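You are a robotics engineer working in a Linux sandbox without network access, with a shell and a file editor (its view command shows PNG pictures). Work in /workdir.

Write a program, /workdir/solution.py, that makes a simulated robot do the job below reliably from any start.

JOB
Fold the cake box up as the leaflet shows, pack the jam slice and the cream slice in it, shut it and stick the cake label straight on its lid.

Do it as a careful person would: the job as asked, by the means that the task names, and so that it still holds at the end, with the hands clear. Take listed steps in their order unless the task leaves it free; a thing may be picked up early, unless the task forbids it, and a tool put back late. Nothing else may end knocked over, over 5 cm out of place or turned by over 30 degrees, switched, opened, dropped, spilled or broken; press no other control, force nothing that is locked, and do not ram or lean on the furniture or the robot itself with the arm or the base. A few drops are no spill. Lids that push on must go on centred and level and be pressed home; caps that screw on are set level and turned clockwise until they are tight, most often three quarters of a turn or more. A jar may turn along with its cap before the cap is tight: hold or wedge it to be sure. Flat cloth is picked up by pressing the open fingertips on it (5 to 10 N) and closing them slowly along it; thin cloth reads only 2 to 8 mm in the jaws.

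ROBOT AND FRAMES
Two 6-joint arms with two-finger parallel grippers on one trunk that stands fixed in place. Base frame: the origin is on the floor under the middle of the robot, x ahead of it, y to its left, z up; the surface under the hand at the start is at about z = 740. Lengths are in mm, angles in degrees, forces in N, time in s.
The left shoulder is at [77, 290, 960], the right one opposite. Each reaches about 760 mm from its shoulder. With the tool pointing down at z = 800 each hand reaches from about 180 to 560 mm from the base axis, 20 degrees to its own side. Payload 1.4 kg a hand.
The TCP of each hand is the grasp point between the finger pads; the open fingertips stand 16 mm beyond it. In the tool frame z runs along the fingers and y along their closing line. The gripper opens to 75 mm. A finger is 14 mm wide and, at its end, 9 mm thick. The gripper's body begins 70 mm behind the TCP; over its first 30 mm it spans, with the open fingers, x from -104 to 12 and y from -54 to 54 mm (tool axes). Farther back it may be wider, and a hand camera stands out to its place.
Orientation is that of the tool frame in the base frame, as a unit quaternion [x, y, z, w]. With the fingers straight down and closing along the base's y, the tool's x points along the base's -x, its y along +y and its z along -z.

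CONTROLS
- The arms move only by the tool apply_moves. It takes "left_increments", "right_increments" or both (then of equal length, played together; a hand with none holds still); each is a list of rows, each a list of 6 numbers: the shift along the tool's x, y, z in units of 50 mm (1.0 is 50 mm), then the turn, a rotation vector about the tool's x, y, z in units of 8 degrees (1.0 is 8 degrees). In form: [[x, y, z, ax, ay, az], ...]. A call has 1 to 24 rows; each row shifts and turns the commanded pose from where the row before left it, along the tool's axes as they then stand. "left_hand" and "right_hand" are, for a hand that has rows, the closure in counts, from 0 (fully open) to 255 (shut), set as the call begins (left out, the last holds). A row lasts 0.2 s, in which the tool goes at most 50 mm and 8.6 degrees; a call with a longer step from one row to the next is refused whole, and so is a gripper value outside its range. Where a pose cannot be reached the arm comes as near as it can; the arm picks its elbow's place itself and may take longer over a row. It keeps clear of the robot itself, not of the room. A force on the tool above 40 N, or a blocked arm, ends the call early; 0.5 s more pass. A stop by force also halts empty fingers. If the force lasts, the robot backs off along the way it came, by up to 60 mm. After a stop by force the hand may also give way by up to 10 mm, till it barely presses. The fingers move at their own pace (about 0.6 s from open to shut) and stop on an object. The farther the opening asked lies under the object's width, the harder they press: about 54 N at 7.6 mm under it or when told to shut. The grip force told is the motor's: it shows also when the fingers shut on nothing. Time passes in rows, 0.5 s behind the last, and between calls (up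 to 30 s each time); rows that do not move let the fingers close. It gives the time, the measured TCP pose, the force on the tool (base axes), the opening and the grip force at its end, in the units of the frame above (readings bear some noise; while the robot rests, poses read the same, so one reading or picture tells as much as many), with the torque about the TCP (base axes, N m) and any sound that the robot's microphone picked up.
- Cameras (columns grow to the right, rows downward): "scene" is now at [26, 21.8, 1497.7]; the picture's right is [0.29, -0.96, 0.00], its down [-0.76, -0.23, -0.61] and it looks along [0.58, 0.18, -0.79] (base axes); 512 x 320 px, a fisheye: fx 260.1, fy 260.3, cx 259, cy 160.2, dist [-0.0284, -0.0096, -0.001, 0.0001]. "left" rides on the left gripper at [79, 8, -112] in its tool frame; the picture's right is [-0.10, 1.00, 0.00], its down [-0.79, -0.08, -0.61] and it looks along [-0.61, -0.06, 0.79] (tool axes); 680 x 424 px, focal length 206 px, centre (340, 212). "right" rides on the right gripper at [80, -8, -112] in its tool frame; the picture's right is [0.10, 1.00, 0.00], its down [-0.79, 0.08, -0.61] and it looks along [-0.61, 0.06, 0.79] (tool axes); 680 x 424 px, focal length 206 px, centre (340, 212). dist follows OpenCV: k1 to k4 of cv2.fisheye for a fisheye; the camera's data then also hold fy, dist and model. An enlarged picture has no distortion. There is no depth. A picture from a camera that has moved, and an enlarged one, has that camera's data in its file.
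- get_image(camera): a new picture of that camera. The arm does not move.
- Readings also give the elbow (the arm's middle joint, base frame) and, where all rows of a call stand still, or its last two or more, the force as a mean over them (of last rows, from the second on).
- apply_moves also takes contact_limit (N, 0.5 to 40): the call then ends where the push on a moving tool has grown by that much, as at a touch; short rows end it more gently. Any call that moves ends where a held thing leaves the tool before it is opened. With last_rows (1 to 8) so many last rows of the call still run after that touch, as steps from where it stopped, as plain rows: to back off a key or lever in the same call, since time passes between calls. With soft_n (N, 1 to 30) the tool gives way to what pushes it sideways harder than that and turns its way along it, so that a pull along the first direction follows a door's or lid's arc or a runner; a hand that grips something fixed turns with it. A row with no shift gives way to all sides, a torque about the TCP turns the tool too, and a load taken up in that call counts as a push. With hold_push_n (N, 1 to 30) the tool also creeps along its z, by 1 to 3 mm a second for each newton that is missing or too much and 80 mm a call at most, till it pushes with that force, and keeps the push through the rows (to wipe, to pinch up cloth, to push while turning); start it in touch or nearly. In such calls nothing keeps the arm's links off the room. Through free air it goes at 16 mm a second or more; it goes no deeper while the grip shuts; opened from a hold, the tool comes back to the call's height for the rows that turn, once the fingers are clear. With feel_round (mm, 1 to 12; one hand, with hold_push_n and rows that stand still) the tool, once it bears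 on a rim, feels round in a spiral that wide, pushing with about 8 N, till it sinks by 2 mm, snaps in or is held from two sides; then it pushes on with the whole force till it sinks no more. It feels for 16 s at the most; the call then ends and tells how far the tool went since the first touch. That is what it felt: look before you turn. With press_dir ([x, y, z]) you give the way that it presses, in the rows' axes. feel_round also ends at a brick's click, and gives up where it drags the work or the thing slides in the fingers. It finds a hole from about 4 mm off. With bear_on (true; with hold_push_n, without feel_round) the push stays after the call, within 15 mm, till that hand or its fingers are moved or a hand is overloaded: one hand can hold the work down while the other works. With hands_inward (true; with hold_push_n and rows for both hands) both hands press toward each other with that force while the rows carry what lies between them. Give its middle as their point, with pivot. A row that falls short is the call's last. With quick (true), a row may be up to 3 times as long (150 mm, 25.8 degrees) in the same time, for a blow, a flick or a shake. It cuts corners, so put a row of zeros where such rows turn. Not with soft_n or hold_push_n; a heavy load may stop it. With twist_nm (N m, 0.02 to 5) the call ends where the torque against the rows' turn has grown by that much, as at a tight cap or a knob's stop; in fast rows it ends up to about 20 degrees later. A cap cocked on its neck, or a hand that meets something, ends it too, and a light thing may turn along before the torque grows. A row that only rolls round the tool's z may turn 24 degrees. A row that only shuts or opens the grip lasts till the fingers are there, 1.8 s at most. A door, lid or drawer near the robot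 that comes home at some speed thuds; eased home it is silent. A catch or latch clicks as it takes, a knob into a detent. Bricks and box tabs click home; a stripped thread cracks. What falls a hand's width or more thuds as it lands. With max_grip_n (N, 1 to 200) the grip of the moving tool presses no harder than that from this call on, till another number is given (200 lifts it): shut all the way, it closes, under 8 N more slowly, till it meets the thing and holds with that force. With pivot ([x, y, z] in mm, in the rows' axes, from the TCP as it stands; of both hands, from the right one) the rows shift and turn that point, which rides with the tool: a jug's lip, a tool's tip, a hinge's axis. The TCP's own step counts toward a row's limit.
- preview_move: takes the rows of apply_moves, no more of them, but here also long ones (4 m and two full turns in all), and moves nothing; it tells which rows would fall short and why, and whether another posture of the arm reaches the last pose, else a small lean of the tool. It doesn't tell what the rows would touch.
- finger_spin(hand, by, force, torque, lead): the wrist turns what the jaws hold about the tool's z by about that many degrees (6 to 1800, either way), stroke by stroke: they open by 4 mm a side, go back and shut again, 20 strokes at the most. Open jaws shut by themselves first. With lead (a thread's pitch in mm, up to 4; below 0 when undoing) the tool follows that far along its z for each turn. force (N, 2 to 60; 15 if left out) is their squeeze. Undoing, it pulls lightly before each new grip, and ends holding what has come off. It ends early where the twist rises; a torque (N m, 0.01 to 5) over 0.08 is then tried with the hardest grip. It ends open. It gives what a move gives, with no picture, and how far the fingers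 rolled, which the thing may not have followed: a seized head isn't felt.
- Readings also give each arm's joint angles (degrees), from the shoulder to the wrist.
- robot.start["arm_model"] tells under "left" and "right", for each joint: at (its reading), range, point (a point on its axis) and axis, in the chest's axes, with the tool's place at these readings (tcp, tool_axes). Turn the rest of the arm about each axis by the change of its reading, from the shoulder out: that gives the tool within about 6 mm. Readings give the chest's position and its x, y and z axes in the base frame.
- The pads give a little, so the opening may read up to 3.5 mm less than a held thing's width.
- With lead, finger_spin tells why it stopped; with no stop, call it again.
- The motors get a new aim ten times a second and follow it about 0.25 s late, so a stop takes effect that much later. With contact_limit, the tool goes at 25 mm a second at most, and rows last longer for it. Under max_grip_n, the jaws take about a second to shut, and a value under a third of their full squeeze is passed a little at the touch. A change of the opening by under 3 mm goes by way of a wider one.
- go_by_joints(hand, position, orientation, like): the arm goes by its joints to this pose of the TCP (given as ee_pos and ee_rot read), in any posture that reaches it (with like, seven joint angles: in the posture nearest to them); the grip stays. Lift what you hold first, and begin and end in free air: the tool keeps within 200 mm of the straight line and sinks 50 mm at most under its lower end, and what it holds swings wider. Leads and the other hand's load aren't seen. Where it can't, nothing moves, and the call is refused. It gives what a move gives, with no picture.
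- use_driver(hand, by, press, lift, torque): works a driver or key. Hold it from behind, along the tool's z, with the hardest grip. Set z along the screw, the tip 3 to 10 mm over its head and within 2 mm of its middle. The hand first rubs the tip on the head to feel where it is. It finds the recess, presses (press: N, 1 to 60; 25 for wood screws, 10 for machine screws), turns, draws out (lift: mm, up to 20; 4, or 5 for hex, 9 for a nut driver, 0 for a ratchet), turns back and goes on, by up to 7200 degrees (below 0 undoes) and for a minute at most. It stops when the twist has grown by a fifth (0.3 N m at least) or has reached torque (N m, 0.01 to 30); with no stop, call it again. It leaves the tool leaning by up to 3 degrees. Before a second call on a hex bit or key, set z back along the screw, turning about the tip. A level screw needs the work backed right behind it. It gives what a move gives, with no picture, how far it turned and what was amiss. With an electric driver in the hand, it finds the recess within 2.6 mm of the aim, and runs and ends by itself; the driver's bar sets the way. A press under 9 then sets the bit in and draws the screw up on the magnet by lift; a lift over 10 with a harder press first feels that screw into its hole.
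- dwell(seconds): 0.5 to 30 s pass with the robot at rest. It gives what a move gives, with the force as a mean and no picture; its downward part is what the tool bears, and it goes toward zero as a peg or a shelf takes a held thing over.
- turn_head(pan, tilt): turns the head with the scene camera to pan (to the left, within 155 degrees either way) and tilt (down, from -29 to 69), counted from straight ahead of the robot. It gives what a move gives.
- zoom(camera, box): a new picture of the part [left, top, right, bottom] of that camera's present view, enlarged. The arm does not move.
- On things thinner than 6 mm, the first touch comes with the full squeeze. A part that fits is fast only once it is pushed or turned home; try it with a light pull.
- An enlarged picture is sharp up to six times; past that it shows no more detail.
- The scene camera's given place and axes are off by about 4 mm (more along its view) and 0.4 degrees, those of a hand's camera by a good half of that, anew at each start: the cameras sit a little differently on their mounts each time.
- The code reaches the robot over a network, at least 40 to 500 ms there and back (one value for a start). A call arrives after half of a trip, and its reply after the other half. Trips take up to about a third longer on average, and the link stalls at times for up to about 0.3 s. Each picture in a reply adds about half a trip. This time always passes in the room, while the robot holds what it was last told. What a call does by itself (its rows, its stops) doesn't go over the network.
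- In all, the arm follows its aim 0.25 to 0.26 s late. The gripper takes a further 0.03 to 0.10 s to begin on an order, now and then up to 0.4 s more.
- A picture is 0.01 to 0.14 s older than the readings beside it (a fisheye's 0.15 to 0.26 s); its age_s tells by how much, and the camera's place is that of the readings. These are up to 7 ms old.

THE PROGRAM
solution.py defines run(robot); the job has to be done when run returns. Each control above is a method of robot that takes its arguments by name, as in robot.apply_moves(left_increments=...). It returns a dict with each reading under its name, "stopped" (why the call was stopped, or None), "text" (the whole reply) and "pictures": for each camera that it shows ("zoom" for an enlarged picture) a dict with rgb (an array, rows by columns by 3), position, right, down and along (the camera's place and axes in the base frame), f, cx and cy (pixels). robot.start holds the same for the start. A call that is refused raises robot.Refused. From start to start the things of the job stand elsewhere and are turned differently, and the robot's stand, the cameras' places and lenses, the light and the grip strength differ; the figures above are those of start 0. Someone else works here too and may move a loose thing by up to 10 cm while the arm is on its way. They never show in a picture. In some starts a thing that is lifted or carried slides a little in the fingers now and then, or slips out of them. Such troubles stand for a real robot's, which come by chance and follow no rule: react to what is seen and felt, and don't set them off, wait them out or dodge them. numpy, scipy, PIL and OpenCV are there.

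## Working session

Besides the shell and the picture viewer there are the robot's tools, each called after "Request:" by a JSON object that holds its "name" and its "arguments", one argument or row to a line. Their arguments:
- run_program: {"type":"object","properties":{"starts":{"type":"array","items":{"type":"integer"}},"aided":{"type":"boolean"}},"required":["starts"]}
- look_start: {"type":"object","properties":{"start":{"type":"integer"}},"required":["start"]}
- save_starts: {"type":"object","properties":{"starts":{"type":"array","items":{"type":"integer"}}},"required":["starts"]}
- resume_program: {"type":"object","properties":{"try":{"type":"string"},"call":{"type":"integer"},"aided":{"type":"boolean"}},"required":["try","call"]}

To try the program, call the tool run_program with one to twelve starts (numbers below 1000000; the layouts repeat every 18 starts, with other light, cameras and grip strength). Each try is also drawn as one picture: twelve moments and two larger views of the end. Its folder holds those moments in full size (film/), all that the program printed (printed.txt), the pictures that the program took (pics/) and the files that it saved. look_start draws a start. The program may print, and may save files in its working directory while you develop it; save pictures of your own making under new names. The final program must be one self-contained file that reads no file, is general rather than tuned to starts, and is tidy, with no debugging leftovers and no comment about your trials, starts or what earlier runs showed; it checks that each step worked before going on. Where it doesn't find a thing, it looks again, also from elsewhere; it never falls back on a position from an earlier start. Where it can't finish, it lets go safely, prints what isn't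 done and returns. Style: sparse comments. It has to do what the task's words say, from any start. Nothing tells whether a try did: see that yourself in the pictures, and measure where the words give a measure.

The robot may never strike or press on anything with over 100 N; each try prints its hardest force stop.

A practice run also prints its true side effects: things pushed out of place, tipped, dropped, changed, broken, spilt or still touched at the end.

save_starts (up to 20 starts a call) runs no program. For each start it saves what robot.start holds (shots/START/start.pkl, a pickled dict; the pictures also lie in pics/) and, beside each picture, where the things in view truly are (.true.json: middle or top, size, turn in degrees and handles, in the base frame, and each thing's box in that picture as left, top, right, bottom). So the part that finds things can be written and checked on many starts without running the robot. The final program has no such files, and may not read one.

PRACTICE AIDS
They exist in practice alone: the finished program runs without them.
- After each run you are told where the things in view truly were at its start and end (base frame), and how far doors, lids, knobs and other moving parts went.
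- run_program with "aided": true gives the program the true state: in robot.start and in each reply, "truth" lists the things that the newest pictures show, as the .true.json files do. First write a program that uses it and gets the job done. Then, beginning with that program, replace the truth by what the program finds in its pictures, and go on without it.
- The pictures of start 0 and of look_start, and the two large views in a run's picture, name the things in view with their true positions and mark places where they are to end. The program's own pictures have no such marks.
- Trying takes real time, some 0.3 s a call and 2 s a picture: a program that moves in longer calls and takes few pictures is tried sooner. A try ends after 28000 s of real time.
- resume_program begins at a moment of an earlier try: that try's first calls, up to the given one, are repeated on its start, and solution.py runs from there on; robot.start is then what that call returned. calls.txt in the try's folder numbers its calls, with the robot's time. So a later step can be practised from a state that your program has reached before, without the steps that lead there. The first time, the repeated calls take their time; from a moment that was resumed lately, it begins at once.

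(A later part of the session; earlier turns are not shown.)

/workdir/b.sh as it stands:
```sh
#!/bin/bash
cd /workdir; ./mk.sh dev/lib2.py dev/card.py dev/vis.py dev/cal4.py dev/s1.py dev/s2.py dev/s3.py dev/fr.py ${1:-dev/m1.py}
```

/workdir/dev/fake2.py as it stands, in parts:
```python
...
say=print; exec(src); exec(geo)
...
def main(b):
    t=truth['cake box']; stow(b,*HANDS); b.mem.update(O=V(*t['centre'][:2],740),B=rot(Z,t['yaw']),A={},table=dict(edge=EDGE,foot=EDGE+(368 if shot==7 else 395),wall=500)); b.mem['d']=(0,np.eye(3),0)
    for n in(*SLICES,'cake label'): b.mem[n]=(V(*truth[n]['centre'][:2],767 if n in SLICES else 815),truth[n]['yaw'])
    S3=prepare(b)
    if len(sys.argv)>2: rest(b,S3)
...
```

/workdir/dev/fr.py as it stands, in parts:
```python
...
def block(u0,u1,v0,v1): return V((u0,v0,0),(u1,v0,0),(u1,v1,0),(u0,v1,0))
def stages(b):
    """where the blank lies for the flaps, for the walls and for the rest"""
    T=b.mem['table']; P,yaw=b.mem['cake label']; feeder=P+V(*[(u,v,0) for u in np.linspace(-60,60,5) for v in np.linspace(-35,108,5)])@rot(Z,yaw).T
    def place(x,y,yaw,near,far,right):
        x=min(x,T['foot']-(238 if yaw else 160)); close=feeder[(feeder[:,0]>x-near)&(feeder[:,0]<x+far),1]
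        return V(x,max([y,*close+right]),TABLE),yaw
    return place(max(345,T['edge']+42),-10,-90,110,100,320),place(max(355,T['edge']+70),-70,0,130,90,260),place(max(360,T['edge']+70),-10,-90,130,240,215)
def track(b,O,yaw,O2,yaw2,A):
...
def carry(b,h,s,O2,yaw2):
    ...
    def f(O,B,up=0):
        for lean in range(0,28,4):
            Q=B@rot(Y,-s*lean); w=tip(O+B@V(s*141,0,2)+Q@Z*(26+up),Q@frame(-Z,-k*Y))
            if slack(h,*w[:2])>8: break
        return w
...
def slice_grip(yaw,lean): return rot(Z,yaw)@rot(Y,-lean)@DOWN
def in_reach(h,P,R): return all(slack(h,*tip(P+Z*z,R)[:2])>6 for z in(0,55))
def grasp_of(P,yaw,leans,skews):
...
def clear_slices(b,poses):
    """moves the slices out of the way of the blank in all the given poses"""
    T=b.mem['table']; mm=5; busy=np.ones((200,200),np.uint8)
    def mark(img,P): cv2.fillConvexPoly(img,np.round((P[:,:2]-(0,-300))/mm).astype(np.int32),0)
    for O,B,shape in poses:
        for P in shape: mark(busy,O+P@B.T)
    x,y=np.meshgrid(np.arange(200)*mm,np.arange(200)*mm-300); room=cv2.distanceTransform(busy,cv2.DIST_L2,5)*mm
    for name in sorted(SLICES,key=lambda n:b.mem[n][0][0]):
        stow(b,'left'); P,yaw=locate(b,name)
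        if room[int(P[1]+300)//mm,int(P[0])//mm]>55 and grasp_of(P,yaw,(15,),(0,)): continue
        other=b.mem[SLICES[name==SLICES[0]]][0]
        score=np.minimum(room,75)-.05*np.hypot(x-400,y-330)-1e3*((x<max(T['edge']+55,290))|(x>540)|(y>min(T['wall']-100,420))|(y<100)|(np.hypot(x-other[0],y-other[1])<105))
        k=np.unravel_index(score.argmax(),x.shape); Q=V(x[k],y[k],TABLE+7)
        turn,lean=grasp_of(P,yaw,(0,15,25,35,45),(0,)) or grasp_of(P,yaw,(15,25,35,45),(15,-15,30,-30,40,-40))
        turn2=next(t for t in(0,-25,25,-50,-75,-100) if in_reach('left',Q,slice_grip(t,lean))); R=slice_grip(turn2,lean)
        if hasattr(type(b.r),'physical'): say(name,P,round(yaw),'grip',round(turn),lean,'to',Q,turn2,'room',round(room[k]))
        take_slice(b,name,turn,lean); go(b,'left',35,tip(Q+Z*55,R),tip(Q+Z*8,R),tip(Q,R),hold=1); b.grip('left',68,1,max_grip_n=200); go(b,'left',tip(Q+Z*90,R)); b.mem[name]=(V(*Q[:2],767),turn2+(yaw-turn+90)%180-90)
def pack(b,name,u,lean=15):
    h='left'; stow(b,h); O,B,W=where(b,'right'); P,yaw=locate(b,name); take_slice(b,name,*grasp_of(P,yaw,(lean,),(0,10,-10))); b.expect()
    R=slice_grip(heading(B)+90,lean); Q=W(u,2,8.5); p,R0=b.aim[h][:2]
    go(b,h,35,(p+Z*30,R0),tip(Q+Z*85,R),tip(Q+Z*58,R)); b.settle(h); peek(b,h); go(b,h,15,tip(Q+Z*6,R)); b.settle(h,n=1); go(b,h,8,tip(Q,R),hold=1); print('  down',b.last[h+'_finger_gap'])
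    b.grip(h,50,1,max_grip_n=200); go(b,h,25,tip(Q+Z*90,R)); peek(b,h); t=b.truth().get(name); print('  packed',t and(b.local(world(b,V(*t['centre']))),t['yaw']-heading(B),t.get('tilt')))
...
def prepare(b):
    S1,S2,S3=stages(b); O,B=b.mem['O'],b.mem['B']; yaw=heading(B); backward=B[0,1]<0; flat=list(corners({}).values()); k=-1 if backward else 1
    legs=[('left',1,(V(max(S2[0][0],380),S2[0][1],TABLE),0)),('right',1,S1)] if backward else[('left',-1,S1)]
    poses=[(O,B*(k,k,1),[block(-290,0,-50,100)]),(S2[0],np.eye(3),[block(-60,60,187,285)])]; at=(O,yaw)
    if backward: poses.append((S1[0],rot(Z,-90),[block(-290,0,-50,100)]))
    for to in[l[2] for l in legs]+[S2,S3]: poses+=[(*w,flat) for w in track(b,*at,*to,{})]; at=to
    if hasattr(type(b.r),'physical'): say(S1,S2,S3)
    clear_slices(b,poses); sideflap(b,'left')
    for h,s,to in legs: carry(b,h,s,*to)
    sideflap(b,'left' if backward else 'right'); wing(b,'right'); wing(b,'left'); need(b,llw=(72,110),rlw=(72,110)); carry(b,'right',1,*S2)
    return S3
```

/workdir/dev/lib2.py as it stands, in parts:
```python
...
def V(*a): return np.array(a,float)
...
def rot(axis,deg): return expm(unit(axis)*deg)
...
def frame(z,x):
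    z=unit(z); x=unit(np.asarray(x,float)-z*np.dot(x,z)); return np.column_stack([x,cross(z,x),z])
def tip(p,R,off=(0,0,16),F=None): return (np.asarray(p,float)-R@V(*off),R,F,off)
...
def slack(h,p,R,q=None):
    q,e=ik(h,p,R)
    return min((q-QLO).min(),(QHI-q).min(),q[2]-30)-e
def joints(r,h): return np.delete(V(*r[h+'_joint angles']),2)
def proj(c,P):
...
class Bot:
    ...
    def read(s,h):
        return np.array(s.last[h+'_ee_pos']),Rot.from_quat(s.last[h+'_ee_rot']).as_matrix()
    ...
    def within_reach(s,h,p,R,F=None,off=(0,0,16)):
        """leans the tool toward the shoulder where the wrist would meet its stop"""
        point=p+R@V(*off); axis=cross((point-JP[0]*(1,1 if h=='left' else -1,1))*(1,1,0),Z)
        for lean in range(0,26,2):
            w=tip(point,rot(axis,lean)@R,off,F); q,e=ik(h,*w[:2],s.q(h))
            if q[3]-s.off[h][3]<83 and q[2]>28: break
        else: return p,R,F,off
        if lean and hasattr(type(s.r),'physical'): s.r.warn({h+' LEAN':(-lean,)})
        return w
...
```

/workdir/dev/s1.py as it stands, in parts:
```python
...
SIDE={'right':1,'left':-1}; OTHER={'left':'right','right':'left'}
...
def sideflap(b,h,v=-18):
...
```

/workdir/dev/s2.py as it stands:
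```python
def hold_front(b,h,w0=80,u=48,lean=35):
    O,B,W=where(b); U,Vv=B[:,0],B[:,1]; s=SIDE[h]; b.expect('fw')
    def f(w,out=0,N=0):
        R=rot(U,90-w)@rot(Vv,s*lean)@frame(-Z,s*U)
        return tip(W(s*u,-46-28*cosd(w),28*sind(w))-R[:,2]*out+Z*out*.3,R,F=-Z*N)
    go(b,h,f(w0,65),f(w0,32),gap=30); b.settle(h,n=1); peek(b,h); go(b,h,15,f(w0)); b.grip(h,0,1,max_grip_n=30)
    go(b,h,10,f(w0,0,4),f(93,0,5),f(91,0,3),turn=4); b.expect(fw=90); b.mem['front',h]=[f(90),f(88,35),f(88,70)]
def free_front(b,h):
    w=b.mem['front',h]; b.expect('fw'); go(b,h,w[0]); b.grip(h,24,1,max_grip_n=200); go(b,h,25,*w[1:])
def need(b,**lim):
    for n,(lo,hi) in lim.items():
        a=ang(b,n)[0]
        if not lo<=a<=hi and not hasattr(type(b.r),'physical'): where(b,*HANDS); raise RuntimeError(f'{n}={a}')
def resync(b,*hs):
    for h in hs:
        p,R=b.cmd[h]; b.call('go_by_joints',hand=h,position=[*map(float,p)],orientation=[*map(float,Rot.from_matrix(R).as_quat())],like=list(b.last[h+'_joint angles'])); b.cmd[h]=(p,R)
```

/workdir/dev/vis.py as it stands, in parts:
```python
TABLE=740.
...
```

```bash
cd /workdir && python3 - <<'E'
s=open('/workdir/dev/lib2.py').read()
s=s.replace('''        if lean and hasattr''','''        for _ in range(6):
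            if on_deck(*w[:2]): w=tip(point,rot(Y,2)@w[1],off,F); lean+=2
        if lean and hasattr''')
s=s.replace("def joints(r,h)","def on_deck(p,R):\n    camera=p+R@V(79,0,-112)\n    return camera[0]<194 and camera[2]<894\ndef joints(r,h)")
open('/workdir/dev/lib2.py','w').write(s)
s=open('/workdir/dev/fr.py').read()
s=s.replace('''        for lean in range(0,28,4):
            Q=B@rot(Y,-s*lean); w=''','''        toward=np.sign((V(60,-SIDE[h]*300,0)-O-B[:,0]*s*141)@B[:,0])
        for lean in range(0,22,3):
            Q=B@rot(Y,toward*lean); w=''')
s=s.replace("return all(slack(h,*tip(P+Z*z,R)[:2])>6 for z in(0,55))","return all(slack(h,*tip(P+Z*z,R)[:2])>6 for z in(0,55)) and not on_deck(*tip(P,R)[:2])")
s=s.replace("T['edge']+55,290","T['edge']+55,310").replace("T['wall']-100,420","T['wall']-100,470").replace("-90,110,100,320)","-90,110,140,325)")
s=s.replace('''    T=b.mem['table']; P,yaw=b.mem['cake label']; feeder=P+V(*[(u,v,0) for u in np.linspace(-60,60,5) for v in np.linspace(-35,108,5)])@rot(Z,yaw).T
''','''    T=b.mem['table']; feeder=feeder_points(b)
''')
s=s.replace("def stages(b):",'''def feeder_points(b):
    P,yaw=b.mem['cake label']
    return P+V(*[(u,v,0) for u in np.linspace(-60,60,5) for v in np.linspace(-35,108,5)])@rot(Z,yaw).T
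def first_hand(b):
    """the hand with more room at its side flap"""
    O,B=b.mem['O'],b.mem['B']; near=(feeder_points(b)-O)@B
    if B[0,1]<0 or((near[:,0]<335)&(abs(near[:,1]-15)<130)).any(): return 'left'
    room={h:slack(h,*tip(O+B@V(s*175,-18,30),B@rot(Y,s*52)@frame(-Z,-Y))[:2]) for h,s in SIDE.items()}
    return 'right' if room['left']<min(3,room['right']) else 'left'
def stages(b):''')
s=s.replace('''    legs=[('left',1,(V(max(S2[0][0],380),S2[0][1],TABLE),0)),('right',1,S1)] if backward else[('left',-1,S1)]
    poses=[(O,B*(k,k,1),[block(-290,0,-50,100)]),(S2[0],np.eye(3),[block(-60,60,187,285)])]; at=(O,yaw)
    if backward: poses.append((S1[0],rot(Z,-90),[block(-290,0,-50,100)]))''','''    first=first_hand(b); second='left' if backward else OTHER[first]
    legs=[('left',1,(V(max(S2[0][0],380),S2[0][1],TABLE),0)),('right',1,S1)] if backward else[(first,SIDE[first],S1)]
    poses=[(S2[0],np.eye(3),[block(-60,60,187,285)])]; at=(O,yaw)
    for h,pose in((first,(O,B*(k,k,1))),(second,(S1[0],rot(Z,-90)))):
        if h=='left': poses.append((*pose,[block(-290,0,-50,100)]))''')
s=s.replace("clear_slices(b,poses); sideflap(b,'left')","clear_slices(b,poses); sideflap(b,first)").replace("sideflap(b,'left' if backward else 'right')","sideflap(b,second)").replace("say(S1,S2,S3)","say(S1[0][:2],S2[0][:2],S3[0][:2],first)")
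open('/workdir/dev/fr.py','w').write(s)
s=open('/workdir/dev/fake2.py').read()
s=s.replace("wall=500","wall={0:552,4:592,7:476,14:532,16:624}.get(shot,500)")
open('/workdir/dev/fake2.py','w').write(s)
E
./b.sh; export OMP_NUM_THREADS=1; time (printf '%s\n' "16 all" "5 all" 0 1 2 13 15 12| xargs -P2 -I{} sh -c 'set -- {}; python3 dev/fake2.py {} > /tmp/f$1.txt 2>&1'); for i in 0 1 2 12 13 15 5 16; do echo "== $i"; sed 's/array//g; s/ 740\.//g;s/ 7[46]7\.//g; /dry run done/d' /tmp/f$i.txt; done
```

```text
== 0
[345. -10.] [355. -70.] [360. -10.] right
jam slice [343. 174.] -146 grip 34 0 to [410. 375.] 0 room 95
cream slice [386. 272.] -6 grip -6 0 to [505. 330.] 0 room 78
== 1
[358. -10.] [386. -70.] [386. -10.] left
jam slice [411. 244.] 110 grip -70 0 to [400. 330.] 0 room 115
wing 2 | left LEAN -2,L391;
== 2
[345.    8.4] [355.  -56.6] [360. -10.] left
jam slice [420. 278.] -59 grip -59 0 to [400. 330.] 0 room 80
cream slice [436. 150.] 60 grip -120 0 to [505. 330.] 0 room 134
sideflap 1 | left LEAN -10,L387; left deck 6,4,cam,L387;
== 12
[345.    1.4] [355.  -63.6] [360. -10.] left
jam slice [409. 214.] -17 grip -17 0 to [400. 330.] 0 room 110
cream slice [520. 174.] 35 grip 35 0 to [505. 330.] 0 room 124
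== 13
[346. -10.] [374. -70.] [374. -10.] left
cream slice [400. 182.] 41 grip 41 0 to [400. 330.] 0 room 115
jam slice [516. 182.] 4 grip 4 0 to [495. 375.] 0 room 98
sideflap 1 | left LEAN -10,L387;
carry 1 | left LEAN -4,L561;
== 15
[358. -10.] [386. -70.] [386. -10.] right
jam slice [392. 184.] -40 grip -40 0 to [400. 355.] 0 room 75
cream slice [605. 166.] -84 grip -54 25 to [505. 345.] 0 room 79
sideflap 1 | left LEAN -2,L382;
wing 2 | left LEAN -2,L391;
== 5
[345.   49.3] [355.  -15.7] [353. -10.] left
jam slice [238. 159.] -88 grip -88 0 to [465. 330.] 0 room 78
wing 1 | right LEAN -4,L392;
back 0 | r>bw 2,up9,0,L427;
front2 0 | l>bw 0,up52,0,L408; l>l 0,up56,0,L408;
carry 3 | r>rlw -4,up92,0,L561;
ear 1 | r>rfe 0,up25,0,L444;
ear 2 | r>riw 2,up40,0,L444; r>l -1,up21,3,L448;
ear 3 | l>lfe 0,up25,0,L444;
ear 4 | l>liw 2,up40,0,L444; l>l -1,up21,3,L448;
holder 1 | l>llw 2,up92,0,L430;
side 1 | P arms 6,0,arm1,arm1,L464;
main 0 | l>llw 2,up92,0,L0; r>rlw 2,up92,0,L0;
holder 2 | r>rlw 2,up92,0,L430;
side 2 | P arms 6,0,arm1,arm1,L464;
pack 1 | l>rlw 0,up92,0,L594;
pack 2 | l>llw -1,up92,0,L594;
shut 0 | l>llw -3,up92,0,L502;
label 0 | P right feeder 0,0,fing,L599;
== 16
[362.   60.7] [390.   -4.3] [390. -10.] left
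jam slice [377. 354.] 61 grip 61 0 to [380. 465.] 0 room 75
wing 1 | right LEAN -8,L391;
back 0 | r>bw 2,up9,0,L427;
front2 0 | l>bw 0,up52,0,L408; l>l 0,up56,0,L408;
carry 3 | r>rlw -3,up92,0,L561;
ear 1 | r>rfe 0,up25,0,L444;
ear 2 | P right feeder -1,0,cam,L444; r>riw 2,up40,0,L444; r>l -1,up21,3,L448;
ear 3 | l>lfe 0,up25,0,L444;
ear 4 | l>liw 2,up40,0,L444; l>l -1,up21,3,L448;
holder 1 | l>llw 2,up92,0,L430;
main 0 | l>llw 2,up92,0,L0; r>rlw 2,up92,0,L0;
holder 2 | r>rlw 2,up92,0,L430;
pack 1 | l>rlw 0,up92,0,L594;
pack 2 | l>llw -1,up92,0,L594;
shut 0 | l>llw -3,up92,0,L502;
label 0 | P right feeder 0,0,fing,L599;
real	4m0.182s
user	7m1.748s
sys	0m49.273s
```

```bash
cd /workdir && sed -i 's/130,240,215)/130,240,235)/; s/def pack(b,name,u,lean=15)/def pack(b,name,u,lean=20)/; s/grasp_of(P,yaw,(15,),(0,)): continue/grasp_of(P,yaw,(20,),(0,)): continue/' dev/fr.py && ./b.sh
```

```text
(no output)
```

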